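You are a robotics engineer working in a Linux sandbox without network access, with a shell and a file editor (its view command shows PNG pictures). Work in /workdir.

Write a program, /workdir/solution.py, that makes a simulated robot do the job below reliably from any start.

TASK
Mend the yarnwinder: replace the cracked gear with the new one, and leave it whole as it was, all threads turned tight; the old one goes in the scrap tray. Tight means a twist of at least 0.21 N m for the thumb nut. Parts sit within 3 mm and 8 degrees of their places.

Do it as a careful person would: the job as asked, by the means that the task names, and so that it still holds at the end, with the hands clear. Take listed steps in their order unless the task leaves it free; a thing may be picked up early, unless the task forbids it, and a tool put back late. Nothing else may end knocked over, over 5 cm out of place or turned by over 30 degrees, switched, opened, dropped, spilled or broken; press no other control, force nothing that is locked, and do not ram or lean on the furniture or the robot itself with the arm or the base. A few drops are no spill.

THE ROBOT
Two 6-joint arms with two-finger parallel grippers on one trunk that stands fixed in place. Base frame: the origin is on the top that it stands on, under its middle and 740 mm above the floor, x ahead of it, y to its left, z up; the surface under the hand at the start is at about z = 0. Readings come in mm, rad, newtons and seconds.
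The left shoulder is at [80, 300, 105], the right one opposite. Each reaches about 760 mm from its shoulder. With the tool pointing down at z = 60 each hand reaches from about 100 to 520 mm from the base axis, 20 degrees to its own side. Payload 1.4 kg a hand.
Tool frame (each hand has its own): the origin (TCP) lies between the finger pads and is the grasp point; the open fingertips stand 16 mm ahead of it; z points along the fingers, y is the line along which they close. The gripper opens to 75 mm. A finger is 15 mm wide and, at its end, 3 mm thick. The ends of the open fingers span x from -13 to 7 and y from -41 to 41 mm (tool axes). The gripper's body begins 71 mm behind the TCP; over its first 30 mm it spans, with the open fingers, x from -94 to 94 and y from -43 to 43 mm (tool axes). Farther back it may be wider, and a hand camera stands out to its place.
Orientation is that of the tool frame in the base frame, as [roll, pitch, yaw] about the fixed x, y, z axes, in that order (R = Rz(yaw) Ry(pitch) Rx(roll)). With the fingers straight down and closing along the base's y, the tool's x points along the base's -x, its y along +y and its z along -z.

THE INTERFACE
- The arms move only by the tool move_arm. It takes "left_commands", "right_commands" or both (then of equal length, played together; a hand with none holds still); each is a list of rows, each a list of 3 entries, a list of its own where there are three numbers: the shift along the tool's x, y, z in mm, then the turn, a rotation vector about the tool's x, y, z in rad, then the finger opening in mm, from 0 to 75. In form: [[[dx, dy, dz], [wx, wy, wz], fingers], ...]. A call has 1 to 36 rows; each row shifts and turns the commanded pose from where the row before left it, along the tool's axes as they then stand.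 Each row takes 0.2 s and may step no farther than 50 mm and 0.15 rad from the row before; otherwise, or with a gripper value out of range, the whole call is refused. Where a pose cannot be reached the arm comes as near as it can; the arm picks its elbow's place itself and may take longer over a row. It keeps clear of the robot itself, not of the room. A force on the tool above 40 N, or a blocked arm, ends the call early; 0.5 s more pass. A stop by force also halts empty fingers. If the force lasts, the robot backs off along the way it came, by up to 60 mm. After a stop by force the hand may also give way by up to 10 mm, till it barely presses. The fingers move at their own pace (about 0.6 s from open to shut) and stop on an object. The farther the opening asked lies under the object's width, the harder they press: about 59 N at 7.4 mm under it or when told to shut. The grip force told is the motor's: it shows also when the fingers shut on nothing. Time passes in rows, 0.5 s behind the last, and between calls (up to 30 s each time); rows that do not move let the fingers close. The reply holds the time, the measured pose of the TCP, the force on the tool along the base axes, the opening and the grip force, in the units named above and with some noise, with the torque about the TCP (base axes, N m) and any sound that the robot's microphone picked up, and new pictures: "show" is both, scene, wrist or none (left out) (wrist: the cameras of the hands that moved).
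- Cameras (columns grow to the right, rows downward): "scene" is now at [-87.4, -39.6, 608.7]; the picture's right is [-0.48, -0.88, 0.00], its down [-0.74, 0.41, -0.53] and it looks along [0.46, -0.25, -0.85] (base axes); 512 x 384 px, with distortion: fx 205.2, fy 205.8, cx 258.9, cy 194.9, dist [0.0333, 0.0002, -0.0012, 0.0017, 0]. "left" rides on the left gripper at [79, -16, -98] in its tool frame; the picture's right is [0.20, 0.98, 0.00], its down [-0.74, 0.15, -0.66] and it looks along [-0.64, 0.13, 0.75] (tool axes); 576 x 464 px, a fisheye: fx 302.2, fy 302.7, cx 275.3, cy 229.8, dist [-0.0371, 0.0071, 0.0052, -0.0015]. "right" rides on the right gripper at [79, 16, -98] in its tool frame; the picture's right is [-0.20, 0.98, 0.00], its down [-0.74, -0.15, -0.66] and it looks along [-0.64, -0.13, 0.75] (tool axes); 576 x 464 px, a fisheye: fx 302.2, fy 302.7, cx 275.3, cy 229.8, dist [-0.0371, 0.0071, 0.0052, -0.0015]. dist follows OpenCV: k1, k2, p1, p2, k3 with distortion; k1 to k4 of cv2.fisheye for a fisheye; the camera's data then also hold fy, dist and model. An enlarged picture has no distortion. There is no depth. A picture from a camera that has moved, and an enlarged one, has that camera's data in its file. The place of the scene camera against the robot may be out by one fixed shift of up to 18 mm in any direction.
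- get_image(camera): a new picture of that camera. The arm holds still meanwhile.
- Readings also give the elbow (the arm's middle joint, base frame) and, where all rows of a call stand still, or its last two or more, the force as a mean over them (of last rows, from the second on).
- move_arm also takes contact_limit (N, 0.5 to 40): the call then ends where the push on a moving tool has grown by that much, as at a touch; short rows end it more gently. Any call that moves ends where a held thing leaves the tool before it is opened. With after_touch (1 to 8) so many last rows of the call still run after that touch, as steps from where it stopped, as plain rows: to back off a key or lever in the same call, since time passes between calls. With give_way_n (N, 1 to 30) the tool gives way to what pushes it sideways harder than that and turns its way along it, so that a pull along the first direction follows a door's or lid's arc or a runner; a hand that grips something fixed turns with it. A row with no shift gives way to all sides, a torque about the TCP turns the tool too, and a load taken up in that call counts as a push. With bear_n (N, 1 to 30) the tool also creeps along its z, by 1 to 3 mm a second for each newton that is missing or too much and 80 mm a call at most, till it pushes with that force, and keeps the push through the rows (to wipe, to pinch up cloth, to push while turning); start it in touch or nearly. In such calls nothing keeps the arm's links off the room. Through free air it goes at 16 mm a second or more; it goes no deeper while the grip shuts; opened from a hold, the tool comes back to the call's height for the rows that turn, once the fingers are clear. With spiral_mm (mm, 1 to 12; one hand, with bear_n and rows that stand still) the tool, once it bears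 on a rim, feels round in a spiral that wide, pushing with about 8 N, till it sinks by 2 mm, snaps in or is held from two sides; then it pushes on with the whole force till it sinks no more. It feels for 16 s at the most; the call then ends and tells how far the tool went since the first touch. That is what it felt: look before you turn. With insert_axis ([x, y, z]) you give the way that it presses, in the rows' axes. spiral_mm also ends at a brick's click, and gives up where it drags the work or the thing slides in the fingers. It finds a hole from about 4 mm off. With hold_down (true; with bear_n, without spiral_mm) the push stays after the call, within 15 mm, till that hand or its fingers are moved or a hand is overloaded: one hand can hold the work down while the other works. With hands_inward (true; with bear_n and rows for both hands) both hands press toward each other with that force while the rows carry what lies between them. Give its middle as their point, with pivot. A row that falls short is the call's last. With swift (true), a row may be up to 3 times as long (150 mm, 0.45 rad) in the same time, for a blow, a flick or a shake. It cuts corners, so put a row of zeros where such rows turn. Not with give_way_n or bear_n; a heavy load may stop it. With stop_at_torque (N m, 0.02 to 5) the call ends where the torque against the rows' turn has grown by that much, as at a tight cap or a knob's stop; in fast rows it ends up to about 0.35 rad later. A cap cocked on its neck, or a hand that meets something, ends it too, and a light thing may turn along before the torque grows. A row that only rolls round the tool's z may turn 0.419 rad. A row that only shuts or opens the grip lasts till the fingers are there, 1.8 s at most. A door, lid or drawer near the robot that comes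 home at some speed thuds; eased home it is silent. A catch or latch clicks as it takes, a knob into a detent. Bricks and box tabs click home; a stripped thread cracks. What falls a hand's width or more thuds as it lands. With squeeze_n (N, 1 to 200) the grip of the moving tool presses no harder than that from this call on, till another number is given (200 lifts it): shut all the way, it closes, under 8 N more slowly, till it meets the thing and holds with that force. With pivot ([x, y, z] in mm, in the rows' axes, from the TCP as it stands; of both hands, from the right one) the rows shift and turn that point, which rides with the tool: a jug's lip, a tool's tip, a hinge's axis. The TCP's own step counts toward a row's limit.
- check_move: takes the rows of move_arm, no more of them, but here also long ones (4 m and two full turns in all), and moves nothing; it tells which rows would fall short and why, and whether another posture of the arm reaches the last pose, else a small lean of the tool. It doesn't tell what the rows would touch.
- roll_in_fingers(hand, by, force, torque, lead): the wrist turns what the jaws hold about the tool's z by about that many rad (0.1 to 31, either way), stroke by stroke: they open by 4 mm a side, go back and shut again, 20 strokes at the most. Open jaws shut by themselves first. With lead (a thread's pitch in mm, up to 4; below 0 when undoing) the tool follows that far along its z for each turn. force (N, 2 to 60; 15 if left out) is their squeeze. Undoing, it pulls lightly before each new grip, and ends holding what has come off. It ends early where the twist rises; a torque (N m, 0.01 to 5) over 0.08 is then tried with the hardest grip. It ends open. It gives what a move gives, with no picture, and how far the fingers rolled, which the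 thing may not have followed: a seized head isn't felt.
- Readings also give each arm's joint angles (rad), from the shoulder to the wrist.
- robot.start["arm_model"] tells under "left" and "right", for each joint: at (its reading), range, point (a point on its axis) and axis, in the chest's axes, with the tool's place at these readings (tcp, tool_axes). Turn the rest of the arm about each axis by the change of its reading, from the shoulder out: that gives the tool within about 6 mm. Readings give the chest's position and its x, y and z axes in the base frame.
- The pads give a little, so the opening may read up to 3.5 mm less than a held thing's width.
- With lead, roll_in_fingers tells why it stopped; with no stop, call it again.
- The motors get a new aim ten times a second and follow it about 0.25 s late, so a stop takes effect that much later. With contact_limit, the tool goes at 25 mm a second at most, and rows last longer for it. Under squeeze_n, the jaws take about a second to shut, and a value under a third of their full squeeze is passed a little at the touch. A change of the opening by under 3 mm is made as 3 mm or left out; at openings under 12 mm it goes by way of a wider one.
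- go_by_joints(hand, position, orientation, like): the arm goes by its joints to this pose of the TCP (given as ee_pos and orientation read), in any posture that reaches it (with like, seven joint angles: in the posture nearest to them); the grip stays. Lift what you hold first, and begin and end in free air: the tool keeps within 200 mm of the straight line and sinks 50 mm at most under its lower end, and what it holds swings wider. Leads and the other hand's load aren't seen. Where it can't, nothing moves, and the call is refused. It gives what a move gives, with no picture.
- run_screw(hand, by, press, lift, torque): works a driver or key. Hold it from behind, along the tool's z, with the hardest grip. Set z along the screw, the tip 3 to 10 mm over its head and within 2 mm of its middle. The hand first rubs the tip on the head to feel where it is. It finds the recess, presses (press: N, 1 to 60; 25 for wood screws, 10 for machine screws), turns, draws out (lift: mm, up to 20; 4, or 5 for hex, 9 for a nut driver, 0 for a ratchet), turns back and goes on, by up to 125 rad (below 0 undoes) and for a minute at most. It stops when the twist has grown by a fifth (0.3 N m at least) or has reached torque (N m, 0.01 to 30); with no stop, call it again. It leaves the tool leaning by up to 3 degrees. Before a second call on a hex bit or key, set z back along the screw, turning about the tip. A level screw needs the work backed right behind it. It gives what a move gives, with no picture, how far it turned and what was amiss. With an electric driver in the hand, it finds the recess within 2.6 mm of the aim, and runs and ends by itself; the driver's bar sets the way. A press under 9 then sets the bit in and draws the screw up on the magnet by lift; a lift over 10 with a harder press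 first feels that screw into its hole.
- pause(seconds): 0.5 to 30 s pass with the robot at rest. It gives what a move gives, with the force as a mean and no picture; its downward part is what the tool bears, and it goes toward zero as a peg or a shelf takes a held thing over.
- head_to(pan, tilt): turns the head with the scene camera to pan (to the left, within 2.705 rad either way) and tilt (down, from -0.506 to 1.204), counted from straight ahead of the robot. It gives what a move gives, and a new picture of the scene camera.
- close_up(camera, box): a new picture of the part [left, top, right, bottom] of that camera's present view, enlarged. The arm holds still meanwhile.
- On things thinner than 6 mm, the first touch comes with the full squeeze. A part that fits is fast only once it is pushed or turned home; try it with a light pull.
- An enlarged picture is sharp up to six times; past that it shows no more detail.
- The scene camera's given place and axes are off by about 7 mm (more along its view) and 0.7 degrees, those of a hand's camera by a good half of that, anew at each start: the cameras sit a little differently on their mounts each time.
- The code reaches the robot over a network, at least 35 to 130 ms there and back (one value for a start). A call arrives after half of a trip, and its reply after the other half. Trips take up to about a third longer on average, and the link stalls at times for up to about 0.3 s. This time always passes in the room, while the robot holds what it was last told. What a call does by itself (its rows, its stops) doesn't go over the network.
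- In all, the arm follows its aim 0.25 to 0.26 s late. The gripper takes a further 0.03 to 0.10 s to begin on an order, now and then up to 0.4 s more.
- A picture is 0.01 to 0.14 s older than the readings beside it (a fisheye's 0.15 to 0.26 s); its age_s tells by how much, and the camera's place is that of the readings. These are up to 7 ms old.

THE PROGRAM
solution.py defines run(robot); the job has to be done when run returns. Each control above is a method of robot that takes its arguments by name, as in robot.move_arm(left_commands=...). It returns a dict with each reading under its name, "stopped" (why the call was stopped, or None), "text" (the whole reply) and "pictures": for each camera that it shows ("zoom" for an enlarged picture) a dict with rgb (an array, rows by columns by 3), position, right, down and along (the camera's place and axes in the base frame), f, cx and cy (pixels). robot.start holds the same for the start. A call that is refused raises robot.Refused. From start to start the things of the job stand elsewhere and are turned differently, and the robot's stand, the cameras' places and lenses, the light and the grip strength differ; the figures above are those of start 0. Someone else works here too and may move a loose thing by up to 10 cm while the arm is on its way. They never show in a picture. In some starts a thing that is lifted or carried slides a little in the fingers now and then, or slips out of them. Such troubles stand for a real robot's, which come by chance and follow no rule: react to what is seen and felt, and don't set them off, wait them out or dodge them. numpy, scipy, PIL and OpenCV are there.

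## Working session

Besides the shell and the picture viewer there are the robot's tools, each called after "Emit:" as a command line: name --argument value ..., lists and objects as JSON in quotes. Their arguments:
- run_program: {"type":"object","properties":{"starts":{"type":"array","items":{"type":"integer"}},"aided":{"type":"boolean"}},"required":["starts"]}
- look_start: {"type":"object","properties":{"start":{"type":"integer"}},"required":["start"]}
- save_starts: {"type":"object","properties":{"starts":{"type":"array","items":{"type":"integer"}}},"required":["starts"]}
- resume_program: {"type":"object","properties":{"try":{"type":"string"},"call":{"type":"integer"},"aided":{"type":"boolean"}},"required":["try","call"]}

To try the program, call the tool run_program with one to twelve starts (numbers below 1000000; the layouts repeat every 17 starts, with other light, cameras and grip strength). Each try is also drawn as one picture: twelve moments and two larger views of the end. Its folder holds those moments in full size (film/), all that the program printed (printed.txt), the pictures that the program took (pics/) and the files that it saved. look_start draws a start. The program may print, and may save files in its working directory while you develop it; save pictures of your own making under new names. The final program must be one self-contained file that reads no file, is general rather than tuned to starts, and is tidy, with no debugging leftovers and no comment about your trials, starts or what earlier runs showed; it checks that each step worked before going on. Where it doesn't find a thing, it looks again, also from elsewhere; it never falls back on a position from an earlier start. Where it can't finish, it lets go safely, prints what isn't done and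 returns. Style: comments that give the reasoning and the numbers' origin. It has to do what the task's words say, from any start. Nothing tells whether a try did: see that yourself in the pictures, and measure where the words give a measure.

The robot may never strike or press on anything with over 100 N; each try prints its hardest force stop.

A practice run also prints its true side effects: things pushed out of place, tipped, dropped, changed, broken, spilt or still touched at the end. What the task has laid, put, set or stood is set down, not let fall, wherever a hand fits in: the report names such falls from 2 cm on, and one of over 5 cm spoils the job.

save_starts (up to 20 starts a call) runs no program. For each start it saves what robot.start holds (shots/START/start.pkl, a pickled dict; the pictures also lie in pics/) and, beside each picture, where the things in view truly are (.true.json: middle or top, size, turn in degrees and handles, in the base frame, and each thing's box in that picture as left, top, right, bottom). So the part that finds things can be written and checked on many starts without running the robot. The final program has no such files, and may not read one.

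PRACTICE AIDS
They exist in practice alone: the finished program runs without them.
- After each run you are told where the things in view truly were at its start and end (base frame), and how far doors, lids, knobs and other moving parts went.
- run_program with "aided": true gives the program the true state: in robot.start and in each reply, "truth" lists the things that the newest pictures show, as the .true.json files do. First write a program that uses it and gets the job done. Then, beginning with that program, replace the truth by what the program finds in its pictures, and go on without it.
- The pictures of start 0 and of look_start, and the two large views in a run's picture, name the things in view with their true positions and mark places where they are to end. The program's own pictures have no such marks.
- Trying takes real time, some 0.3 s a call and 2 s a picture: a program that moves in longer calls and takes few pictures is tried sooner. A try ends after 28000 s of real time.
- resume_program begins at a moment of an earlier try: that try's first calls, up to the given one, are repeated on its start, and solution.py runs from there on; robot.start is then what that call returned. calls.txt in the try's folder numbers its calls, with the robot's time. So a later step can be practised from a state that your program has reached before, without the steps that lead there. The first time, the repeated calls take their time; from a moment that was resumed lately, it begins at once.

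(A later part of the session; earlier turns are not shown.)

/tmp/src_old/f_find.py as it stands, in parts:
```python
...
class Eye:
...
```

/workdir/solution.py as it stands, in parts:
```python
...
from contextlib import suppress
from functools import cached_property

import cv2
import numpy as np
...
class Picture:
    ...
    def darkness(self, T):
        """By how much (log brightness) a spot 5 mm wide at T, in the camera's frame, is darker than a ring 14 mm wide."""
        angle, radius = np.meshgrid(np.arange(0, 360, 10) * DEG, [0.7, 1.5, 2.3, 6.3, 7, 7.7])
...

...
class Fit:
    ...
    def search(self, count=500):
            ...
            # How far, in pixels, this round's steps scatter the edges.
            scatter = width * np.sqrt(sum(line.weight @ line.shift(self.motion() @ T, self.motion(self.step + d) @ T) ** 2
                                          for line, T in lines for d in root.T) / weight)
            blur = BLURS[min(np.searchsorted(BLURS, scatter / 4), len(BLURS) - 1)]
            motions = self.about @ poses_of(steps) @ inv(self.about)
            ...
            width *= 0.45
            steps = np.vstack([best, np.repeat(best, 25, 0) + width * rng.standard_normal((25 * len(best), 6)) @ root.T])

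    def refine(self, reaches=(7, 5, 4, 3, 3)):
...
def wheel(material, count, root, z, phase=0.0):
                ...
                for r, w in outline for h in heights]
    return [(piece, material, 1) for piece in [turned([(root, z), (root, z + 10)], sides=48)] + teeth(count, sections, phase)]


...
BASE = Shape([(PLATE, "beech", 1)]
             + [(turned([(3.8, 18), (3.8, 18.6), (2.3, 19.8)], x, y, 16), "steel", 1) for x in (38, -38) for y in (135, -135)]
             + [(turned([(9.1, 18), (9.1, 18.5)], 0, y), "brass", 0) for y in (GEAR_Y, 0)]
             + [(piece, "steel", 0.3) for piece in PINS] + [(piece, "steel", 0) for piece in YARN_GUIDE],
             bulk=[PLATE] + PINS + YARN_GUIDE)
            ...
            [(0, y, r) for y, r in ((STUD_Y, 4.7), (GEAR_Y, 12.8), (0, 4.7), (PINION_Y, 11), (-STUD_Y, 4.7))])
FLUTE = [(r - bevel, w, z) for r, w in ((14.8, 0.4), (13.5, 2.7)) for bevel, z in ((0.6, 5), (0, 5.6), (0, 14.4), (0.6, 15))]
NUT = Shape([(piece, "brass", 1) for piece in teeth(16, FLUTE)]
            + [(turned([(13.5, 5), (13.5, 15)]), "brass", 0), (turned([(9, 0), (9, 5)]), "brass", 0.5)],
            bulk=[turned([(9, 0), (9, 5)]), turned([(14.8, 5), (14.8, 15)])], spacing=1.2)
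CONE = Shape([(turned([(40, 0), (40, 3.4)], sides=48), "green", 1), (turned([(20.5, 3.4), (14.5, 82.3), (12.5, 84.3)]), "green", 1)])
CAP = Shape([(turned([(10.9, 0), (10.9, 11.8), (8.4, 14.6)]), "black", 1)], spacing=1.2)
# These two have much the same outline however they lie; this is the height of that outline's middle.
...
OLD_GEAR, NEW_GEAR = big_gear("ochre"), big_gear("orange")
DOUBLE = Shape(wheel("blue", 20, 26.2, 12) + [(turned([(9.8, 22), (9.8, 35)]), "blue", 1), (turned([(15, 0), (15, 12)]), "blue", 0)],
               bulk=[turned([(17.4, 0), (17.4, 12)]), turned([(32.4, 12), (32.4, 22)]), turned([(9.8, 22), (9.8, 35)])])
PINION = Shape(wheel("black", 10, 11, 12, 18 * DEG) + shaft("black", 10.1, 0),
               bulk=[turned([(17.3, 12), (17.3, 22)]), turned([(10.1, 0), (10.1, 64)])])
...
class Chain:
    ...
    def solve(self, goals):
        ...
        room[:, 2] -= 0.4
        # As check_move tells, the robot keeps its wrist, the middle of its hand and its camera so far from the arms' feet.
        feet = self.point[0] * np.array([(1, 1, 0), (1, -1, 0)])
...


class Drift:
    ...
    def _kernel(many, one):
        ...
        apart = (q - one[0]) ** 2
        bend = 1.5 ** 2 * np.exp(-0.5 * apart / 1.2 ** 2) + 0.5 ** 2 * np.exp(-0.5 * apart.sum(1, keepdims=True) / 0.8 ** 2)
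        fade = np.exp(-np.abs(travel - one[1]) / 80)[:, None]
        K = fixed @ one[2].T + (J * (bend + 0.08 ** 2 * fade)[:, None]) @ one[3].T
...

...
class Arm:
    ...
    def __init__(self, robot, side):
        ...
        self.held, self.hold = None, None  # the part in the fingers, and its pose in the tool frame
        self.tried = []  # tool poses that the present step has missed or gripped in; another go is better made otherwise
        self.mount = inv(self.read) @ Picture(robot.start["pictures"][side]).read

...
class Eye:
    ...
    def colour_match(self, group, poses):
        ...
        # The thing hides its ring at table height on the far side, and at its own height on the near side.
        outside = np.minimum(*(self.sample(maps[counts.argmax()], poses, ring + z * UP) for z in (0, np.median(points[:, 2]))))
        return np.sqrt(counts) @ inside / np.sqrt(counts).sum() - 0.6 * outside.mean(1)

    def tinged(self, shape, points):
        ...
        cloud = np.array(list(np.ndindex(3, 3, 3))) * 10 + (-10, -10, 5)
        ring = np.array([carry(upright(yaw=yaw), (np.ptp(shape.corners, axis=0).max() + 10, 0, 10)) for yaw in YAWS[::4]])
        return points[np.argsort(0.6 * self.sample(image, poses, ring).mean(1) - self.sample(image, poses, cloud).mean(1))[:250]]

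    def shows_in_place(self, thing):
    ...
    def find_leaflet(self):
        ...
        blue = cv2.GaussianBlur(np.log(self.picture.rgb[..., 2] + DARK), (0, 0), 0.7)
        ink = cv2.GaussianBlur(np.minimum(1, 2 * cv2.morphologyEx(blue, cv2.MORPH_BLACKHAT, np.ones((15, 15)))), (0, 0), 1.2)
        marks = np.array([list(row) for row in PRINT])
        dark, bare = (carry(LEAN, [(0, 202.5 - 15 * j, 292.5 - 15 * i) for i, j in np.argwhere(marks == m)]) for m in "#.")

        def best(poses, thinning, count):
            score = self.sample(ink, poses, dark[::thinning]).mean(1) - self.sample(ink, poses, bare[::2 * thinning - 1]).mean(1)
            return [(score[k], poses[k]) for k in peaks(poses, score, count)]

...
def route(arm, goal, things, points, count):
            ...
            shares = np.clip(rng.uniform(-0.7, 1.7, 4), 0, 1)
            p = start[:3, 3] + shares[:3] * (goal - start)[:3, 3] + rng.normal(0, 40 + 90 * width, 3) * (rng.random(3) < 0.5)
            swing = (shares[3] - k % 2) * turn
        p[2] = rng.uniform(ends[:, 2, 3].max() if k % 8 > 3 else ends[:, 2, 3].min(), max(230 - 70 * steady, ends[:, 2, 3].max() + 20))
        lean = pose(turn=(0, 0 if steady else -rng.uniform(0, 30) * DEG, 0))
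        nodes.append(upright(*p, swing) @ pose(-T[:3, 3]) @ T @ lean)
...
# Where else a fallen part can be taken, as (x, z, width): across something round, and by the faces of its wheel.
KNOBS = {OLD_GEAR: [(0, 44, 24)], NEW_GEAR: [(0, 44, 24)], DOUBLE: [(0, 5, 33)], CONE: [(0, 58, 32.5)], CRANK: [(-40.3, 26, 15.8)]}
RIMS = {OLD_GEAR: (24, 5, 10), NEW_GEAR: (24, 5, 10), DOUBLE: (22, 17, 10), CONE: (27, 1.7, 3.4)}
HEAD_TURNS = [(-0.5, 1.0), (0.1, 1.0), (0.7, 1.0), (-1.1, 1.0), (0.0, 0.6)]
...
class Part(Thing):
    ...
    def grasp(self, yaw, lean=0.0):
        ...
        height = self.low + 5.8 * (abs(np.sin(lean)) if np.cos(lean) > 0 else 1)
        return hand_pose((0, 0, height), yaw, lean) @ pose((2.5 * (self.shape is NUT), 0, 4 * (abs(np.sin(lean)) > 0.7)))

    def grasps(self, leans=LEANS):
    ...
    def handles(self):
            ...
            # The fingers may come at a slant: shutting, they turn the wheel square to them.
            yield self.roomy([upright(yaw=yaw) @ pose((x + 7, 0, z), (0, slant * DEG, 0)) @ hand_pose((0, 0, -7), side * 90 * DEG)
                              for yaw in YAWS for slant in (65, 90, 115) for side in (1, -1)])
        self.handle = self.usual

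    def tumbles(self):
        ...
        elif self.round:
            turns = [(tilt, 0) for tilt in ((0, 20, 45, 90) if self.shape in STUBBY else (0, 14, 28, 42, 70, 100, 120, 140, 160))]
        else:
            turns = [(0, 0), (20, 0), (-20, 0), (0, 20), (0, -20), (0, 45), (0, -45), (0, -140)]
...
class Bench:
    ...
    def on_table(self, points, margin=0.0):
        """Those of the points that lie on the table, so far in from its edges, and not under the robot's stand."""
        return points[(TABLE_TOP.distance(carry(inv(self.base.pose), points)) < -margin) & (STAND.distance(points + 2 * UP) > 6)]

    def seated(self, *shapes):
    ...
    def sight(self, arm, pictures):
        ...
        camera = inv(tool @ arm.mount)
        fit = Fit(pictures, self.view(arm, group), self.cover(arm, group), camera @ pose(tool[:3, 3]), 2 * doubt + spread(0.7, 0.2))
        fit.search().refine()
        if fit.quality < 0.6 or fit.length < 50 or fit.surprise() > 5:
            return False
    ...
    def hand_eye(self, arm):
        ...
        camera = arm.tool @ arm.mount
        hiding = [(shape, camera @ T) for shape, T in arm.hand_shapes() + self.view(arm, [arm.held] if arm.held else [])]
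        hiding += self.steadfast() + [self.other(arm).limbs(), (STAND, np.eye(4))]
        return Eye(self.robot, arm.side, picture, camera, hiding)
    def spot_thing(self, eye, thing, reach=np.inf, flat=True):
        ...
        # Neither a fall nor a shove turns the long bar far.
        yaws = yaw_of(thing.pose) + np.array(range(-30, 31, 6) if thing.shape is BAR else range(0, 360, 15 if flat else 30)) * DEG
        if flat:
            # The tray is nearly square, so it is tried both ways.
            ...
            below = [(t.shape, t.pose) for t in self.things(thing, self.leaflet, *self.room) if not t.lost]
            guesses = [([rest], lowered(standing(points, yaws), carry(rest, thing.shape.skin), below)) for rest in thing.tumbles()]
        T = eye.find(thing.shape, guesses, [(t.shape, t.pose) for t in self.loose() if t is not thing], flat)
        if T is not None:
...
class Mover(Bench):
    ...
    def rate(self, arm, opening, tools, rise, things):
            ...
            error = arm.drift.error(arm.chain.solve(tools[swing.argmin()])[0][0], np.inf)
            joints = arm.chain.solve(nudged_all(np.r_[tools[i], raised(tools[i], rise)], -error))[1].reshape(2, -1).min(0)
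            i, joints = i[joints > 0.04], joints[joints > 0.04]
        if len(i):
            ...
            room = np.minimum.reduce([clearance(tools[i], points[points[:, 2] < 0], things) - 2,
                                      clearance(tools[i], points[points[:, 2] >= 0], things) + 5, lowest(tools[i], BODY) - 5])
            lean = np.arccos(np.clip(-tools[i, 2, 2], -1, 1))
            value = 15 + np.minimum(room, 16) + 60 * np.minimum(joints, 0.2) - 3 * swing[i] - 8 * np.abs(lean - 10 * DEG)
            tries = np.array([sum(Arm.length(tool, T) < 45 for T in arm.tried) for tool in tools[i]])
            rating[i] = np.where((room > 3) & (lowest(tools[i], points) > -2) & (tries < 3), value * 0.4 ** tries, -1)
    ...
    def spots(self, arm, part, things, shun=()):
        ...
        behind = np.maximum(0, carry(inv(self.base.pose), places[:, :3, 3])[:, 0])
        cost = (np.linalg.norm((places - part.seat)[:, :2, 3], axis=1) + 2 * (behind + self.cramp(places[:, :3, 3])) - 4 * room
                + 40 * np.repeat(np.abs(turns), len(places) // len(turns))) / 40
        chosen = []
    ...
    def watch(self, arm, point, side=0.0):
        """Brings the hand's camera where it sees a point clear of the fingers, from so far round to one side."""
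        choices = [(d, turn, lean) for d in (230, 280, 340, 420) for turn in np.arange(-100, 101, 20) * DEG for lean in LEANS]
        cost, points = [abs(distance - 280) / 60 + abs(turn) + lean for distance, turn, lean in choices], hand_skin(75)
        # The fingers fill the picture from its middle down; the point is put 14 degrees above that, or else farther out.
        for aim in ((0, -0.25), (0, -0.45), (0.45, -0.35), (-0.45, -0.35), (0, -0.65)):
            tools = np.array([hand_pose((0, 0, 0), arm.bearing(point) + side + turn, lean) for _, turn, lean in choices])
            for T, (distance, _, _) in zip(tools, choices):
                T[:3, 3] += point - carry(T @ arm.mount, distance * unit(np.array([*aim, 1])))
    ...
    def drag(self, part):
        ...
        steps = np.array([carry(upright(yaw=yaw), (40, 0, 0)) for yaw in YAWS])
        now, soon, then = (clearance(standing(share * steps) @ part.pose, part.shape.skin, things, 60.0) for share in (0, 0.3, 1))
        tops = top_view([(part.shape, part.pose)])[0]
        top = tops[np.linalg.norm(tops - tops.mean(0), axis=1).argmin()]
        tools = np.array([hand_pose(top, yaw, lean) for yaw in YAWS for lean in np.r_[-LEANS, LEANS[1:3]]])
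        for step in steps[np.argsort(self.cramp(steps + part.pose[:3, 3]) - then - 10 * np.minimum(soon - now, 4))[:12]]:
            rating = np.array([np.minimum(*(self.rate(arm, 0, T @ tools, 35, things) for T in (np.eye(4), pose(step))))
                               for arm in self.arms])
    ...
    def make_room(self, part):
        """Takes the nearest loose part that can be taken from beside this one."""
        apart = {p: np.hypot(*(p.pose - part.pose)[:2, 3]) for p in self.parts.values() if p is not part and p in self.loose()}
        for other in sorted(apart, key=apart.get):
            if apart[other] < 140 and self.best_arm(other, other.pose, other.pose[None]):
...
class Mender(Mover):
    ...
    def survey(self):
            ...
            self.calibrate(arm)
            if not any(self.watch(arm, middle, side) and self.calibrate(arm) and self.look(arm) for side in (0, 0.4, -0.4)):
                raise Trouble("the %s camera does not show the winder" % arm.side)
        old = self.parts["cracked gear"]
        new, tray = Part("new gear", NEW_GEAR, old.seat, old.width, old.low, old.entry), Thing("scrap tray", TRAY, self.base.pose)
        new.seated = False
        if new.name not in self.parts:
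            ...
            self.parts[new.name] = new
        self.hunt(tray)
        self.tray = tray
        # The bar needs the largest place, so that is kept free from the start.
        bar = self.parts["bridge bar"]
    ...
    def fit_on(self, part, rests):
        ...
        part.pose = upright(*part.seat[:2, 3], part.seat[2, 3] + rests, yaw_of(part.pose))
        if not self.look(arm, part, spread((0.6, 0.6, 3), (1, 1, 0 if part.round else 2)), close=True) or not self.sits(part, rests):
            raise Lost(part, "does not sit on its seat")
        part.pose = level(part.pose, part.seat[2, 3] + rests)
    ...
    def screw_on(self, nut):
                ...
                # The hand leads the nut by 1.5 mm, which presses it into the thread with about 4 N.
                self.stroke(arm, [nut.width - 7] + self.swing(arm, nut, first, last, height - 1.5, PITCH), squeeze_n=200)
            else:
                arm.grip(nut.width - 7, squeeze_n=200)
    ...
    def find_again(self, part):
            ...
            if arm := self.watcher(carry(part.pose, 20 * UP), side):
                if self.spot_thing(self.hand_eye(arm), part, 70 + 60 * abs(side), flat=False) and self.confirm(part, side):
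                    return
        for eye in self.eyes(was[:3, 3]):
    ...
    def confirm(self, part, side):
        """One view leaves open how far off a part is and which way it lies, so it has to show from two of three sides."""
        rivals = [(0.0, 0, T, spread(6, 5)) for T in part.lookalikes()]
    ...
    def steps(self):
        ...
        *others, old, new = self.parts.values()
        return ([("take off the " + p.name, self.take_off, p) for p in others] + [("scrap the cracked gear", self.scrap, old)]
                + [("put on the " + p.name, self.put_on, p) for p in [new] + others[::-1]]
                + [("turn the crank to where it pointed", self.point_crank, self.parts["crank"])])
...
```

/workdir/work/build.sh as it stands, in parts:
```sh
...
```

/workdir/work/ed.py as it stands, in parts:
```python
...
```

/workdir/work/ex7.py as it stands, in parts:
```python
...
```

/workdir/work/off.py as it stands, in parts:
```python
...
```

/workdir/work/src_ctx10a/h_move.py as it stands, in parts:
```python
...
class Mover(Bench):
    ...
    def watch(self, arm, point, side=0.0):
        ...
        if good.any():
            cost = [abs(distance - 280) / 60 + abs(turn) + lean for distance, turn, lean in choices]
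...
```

```bash
cd /workdir && cat > /tmp/wrap.py <<'EOF'
exec(open('/workdir/work/ed.py').read())
sub('a_geom','''"""By how much (log brightness) a spot 5 mm wide at T, in the camera's frame, is darker than a ring 14 mm wide."""''',
 '''"""How much darker (log brightness) a spot 5 mm wide at T, in the camera's frame, is than a 14 mm ring."""''')
sub('c_fit','''            scatter = width * np.sqrt(sum(line.weight @ line.shift(self.motion() @ T, self.motion(self.step + d) @ T) ** 2
                                          for line, T in lines for d in root.T) / weight)
''','''            squares = sum(line.weight @ line.shift(self.motion() @ T, self.motion(self.step + d) @ T) ** 2
                          for line, T in lines for d in root.T)
            scatter = width * np.sqrt(squares / weight)
''')
sub('c_fit','''            steps = np.vstack([best, np.repeat(best, 25, 0) + width * rng.standard_normal((25 * len(best), 6)) @ root.T])
''','''            draws = width * rng.standard_normal((25 * len(best), 6)) @ root.T
            steps = np.vstack([best, np.repeat(best, 25, 0) + draws])
''')
sub('d_parts','''    return [(piece, material, 1) for piece in [turned([(root, z), (root, z + 10)], sides=48)] + teeth(count, sections, phase)]
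''','''    disc = turned([(root, z), (root, z + 10)], sides=48)
    return [(piece, material, 1) for piece in [disc] + teeth(count, sections, phase)]
''')
sub('d_parts','''             + [(turned([(3.8, 18), (3.8, 18.6), (2.3, 19.8)], x, y, 16), "steel", 1) for x in (38, -38) for y in (135, -135)]
''','''             + [(turned([(3.8, 18), (3.8, 18.6), (2.3, 19.8)], x, y, 16), "steel", 1)
                for x in (38, -38) for y in (135, -135)]
''')
sub('d_parts','''((14.8, 0.4), (13.5, 2.7)) for bevel''','''((14.8, 0.4), (13.5, 2.7))
         for bevel''')
sub('d_parts','''"green", 1), (turned([(20.5, 3.4)''','''"green", 1),
              (turned([(20.5, 3.4)''')
sub('d_parts','''DOUBLE = Shape(wheel("blue", 20, 26.2, 12) + [(turned''','''DOUBLE = Shape(wheel("blue", 20, 26.2, 12)
               + [(turned''')
sub('d_parts','''turned([(32.4, 12), (32.4, 22)]), turned([(9.8, 22), (9.8, 35)])])''','''turned([(32.4, 12), (32.4, 22)]),
                     turned([(9.8, 22), (9.8, 35)])])''')
sub('e_arm','''# As check_move tells, the robot keeps its wrist, the middle of its hand and its camera so far from the arms' feet.''',
 '''# As check_move tells, the robot keeps its wrist, its hand's middle and its camera so far from the arms' feet.''')
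sub('e_arm','''        bend = 1.5 ** 2 * np.exp(-0.5 * apart / 1.2 ** 2) + 0.5 ** 2 * np.exp(-0.5 * apart.sum(1, keepdims=True) / 0.8 ** 2)
''','''        bend = (1.5 ** 2 * np.exp(-0.5 * apart / 1.2 ** 2)
                + 0.5 ** 2 * np.exp(-0.5 * apart.sum(1, keepdims=True) / 0.8 ** 2))
''')
sub('e_arm','''# tool poses that the present step has missed or gripped in; another go is better made otherwise''','''# tool poses that the present step has missed or gripped in, which another go should shun''')
sub('f_find','''        outside = np.minimum(*(self.sample(maps[counts.argmax()], poses, ring + z * UP) for z in (0, np.median(points[:, 2]))))
''','''        heights = 0, np.median(points[:, 2])
        outside = np.minimum(*(self.sample(maps[counts.argmax()], poses, ring + z * UP) for z in heights))
''')
sub('f_find','''        ring = np.array([carry(upright(yaw=yaw), (np.ptp(shape.corners, axis=0).max() + 10, 0, 10)) for yaw in YAWS[::4]])
        return points[np.argsort(0.6 * self.sample(image, poses, ring).mean(1) - self.sample(image, poses, cloud).mean(1))[:250]]
''','''        size = np.ptp(shape.corners, axis=0).max()
        ring = np.array([carry(upright(yaw=yaw), (size + 10, 0, 10)) for yaw in YAWS[::4]])
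        over, around = (self.sample(image, poses, spots).mean(1) for spots in (cloud, ring))
        return points[np.argsort(0.6 * around - over)[:250]]
''')
sub('f_find','''        ink = cv2.GaussianBlur(np.minimum(1, 2 * cv2.morphologyEx(blue, cv2.MORPH_BLACKHAT, np.ones((15, 15)))), (0, 0), 1.2)
''','''        ink = np.minimum(1, 2 * cv2.morphologyEx(blue, cv2.MORPH_BLACKHAT, np.ones((15, 15))))
        ink = cv2.GaussianBlur(ink, (0, 0), 1.2)
''')
sub('f_find','''np.argwhere(marks == m)]) for m in "#.")''','''np.argwhere(marks == m)])
                      for m in "#.")''')
sub('f_find','''            score = self.sample(ink, poses, dark[::thinning]).mean(1) - self.sample(ink, poses, bare[::2 * thinning - 1]).mean(1)
''','''            score = (self.sample(ink, poses, dark[::thinning]).mean(1)
                     - self.sample(ink, poses, bare[::2 * thinning - 1]).mean(1))
''')
sub('f_plan','''            p = start[:3, 3] + shares[:3] * (goal - start)[:3, 3] + rng.normal(0, 40 + 90 * width, 3) * (rng.random(3) < 0.5)
''','''            p = start[:3, 3] + shares[:3] * (goal - start)[:3, 3]
            p += rng.normal(0, 40 + 90 * width, 3) * (rng.random(3) < 0.5)
''')
sub('f_plan','''        p[2] = rng.uniform(ends[:, 2, 3].max() if k % 8 > 3 else ends[:, 2, 3].min(), max(230 - 70 * steady, ends[:, 2, 3].max() + 20))
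''','''        low, high = np.sort(ends[:, 2, 3])
        p[2] = rng.uniform(high if k % 8 > 3 else low, max(230 - 70 * steady, high + 20))
''')
sub('g_bench','''CONE: [(0, 58, 32.5)], CRANK''','''CONE: [(0, 58, 32.5)],
         CRANK''')
sub('g_bench','''        return hand_pose((0, 0, height), yaw, lean) @ pose((2.5 * (self.shape is NUT), 0, 4 * (abs(np.sin(lean)) > 0.7)))
''','''        past = 4 * (abs(np.sin(lean)) > 0.7)
        return hand_pose((0, 0, height), yaw, lean) @ pose((2.5 * (self.shape is NUT), 0, past))
''')
sub('g_bench','''            yield self.roomy([upright(yaw=yaw) @ pose((x + 7, 0, z), (0, slant * DEG, 0)) @ hand_pose((0, 0, -7), side * 90 * DEG)
''','''            yield self.roomy([upright(yaw=yaw) @ pose((x + 7, 0, z), (0, slant * DEG, 0))
                              @ hand_pose((0, 0, -7), side * 90 * DEG)
''')
sub('g_bench','''            turns = [(tilt, 0) for tilt in ((0, 20, 45, 90) if self.shape in STUBBY else (0, 14, 28, 42, 70, 100, 120, 140, 160))]
''','''            tilts = (0, 20, 45, 90) if self.shape in STUBBY else (0, 14, 28, 42, 70, 100, 120, 140, 160)
            turns = [(tilt, 0) for tilt in tilts]
''')
sub('g_bench','''        return points[(TABLE_TOP.distance(carry(inv(self.base.pose), points)) < -margin) & (STAND.distance(points + 2 * UP) > 6)]
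''','''        inside = TABLE_TOP.distance(carry(inv(self.base.pose), points)) < -margin
        return points[inside & (STAND.distance(points + 2 * UP) > 6)]
''')
sub('g_bench','''camera @ pose(tool[:3, 3]), 2 * doubt + spread(0.7, 0.2))
        fit.search().refine()
''','''camera @ pose(tool[:3, 3]),
                  2 * doubt + spread(0.7, 0.2)).search().refine()
''')
sub('g_bench','''        hiding = [(shape, camera @ T) for shape, T in arm.hand_shapes() + self.view(arm, [arm.held] if arm.held else [])]
''','''        in_hand = arm.hand_shapes() + self.view(arm, [arm.held] if arm.held else [])
        hiding = [(shape, camera @ T) for shape, T in in_hand]
''')
sub('g_bench','''        yaws = yaw_of(thing.pose) + np.array(range(-30, 31, 6) if thing.shape is BAR else range(0, 360, 15 if flat else 30)) * DEG
''','''        turns = np.arange(-30, 31, 6) if thing.shape is BAR else np.arange(0, 360, 15 if flat else 30)
        yaws = yaw_of(thing.pose) + turns * DEG
''')
sub('g_bench','''thing.shape.skin), below)) for rest in thing.tumbles()]''','''thing.shape.skin), below))
                       for rest in thing.tumbles()]''')
sub('h_move','''            joints = arm.chain.solve(nudged_all(np.r_[tools[i], raised(tools[i], rise)], -error))[1].reshape(2, -1).min(0)
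''','''            ends = nudged_all(np.r_[tools[i], raised(tools[i], rise)], -error)
            joints = arm.chain.solve(ends)[1].reshape(2, -1).min(0)
''')
sub('h_move','''things) + 5, lowest(tools[i], BODY) - 5])''','''things) + 5,
                                      lowest(tools[i], BODY) - 5])''')
sub('h_move','''            value = 15 + np.minimum(room, 16) + 60 * np.minimum(joints, 0.2) - 3 * swing[i] - 8 * np.abs(lean - 10 * DEG)
''','''            awkward = 3 * swing[i] + 8 * np.abs(lean - 10 * DEG)
            value = 15 + np.minimum(room, 16) + 60 * np.minimum(joints, 0.2) - awkward
''')
sub('h_move','''        cost = (np.linalg.norm((places - part.seat)[:, :2, 3], axis=1) + 2 * (behind + self.cramp(places[:, :3, 3])) - 4 * room
                + 40''','''        cost = (np.linalg.norm((places - part.seat)[:, :2, 3], axis=1) + 2 * (behind + self.cramp(places[:, :3, 3]))
                - 4 * room + 40''')
sub('h_move','''        choices = [(d, turn, lean) for d in (230, 280, 340, 420) for turn in np.arange(-100, 101, 20) * DEG for lean in LEANS]
''','''        choices = list(product((230, 280, 340, 420), np.arange(-100, 101, 20) * DEG, LEANS))
''')
sub('a_geom','from functools import cached_property\n','from functools import cached_property\nfrom itertools import product\n')
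sub('h_move','''# The fingers fill the picture from its middle down; the point is put 14 degrees above that, or else farther out.''','''# The fingers fill the picture from its middle down; the point is put 14 degrees above that, or farther out.''')
sub('h_move','''            tools = np.array([hand_pose((0, 0, 0), arm.bearing(point) + side + turn, lean) for _, turn, lean in choices])
''','''            tools = np.array([hand_pose((0, 0, 0), bearing + turn, lean) for _, turn, lean in choices])
''')
sub('h_move','''        cost, points = [abs(distance - 280) / 60 + abs(turn) + lean for distance, turn, lean in choices], hand_skin(75)
''','''        cost = [abs(distance - 280) / 60 + abs(turn) + lean for distance, turn, lean in choices]
        bearing, points = arm.bearing(point) + side, hand_skin(75)
''')
sub('h_move','''things, 60.0) for share in (0, 0.3, 1))''','''things, 60.0)
                           for share in (0, 0.3, 1))''')
sub('h_move','''        for step in steps[np.argsort(self.cramp(steps + part.pose[:3, 3]) - then - 10 * np.minimum(soon - now, 4))[:12]]:
''','''        cost = self.cramp(steps + part.pose[:3, 3]) - then - 10 * np.minimum(soon - now, 4)
        for step in steps[np.argsort(cost)[:12]]:
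''')
sub('h_move','''        apart = {p: np.hypot(*(p.pose - part.pose)[:2, 3]) for p in self.parts.values() if p is not part and p in self.loose()}
''','''        apart = {p: np.hypot(*(p.pose - part.pose)[:2, 3]) for p in self.loose() if p not in (part, self.tray)}
''')
sub('i_mend','''            if not any(self.watch(arm, middle, side) and self.calibrate(arm) and self.look(arm) for side in (0, 0.4, -0.4)):
''','''            if not any(self.watch(arm, middle, side) and self.calibrate(arm) and self.look(arm)
                       for side in (0, 0.4, -0.4)):
''')
sub('i_mend','''        new, tray = Part("new gear", NEW_GEAR, old.seat, old.width, old.low, old.entry), Thing("scrap tray", TRAY, self.base.pose)
''','''        new = Part("new gear", NEW_GEAR, old.seat, old.width, old.low, old.entry)
''')
sub('i_mend','''        self.hunt(tray)
        self.tray = tray
''','''        tray = Thing("scrap tray", TRAY, self.base.pose)
        self.hunt(tray)
        self.tray = tray
''')
sub('i_mend','''        if not self.look(arm, part, spread((0.6, 0.6, 3), (1, 1, 0 if part.round else 2)), close=True) or not self.sits(part, rests):
''','''        doubt = spread((0.6, 0.6, 3), (1, 1, 0 if part.round else 2))
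        if not self.look(arm, part, doubt, close=True) or not self.sits(part, rests):
''')
sub('i_mend','''                self.stroke(arm, [nut.width - 7] + self.swing(arm, nut, first, last, height - 1.5, PITCH), squeeze_n=200)
''','''                commands = self.swing(arm, nut, first, last, height - 1.5, PITCH)
                self.stroke(arm, [nut.width - 7] + commands, squeeze_n=200)
''')
sub('i_mend','''                if self.spot_thing(self.hand_eye(arm), part, 70 + 60 * abs(side), flat=False) and self.confirm(part, side):
''','''                reach = 70 + 60 * abs(side)
                if self.spot_thing(self.hand_eye(arm), part, reach, flat=False) and self.confirm(part, side):
''')
sub('i_mend','''"""One view leaves open how far off a part is and which way it lies, so it has to show from two of three sides."""''','''"""One view leaves open how far off a part is and how it lies, so it has to show from two of three sides."""''')
sub('i_mend','''for p in others] + [("scrap''','''for p in others]
                + [("scrap''')
EOF
python3 /tmp/wrap.py && awk 'length>120{print FILENAME":"FNR": "$0}' src/*.py; work/build.sh work/dev.py work/ex7.py && (python3 -m pyflakes solution.py 2>/dev/null | head) ; cat /tmp/reg.py | head -30; (OMP_NUM_THREADS=1 python3 work/dry.py 1 3 8 | tail -8)
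```

```text
exec(open('/workdir/work/off.py').read())
for f in sorted(glob.glob('/workdir/runs/042_start8[01]/fit_*.pkl'))[::6][:8]:
    d=Loader(open(f,'rb')).load()
    if not d['group']: continue
    pics=[Picture(dict(p,rgb=cv2.imdecode(p['rgb'],1))) for p in d['pics']];fit=_refine(Fit(pics,d['group'],d['others'],d['about'],d['doubt']).search())
    say(round(fit.quality,4),fit.step.round(3).sum())
3 coneR(271,-419) capR(319,11) cranR(139,-96,0) nutR(259,47) nutR(200,-479) barR(223,-156,0) gearR(139,23) carries 19 sim 743 cpu 18 route 8 []
8 coneR(271,-359) capR(308,72) cranR(248,60,0) nutR(260,132) nutR(235,-443) barR(235,-132,0) gearR(140,-95) carries 19 sim 732 cpu 18 route 8 []
```

```bash
cd /workdir && OMP_NUM_THREADS=1 python3 /tmp/reg.py > /tmp/r2.txt; diff /tmp/r1.txt /tmp/r2.txt && echo same; work/build.sh work/dev.py work/ex7.py
```

```text
same
```

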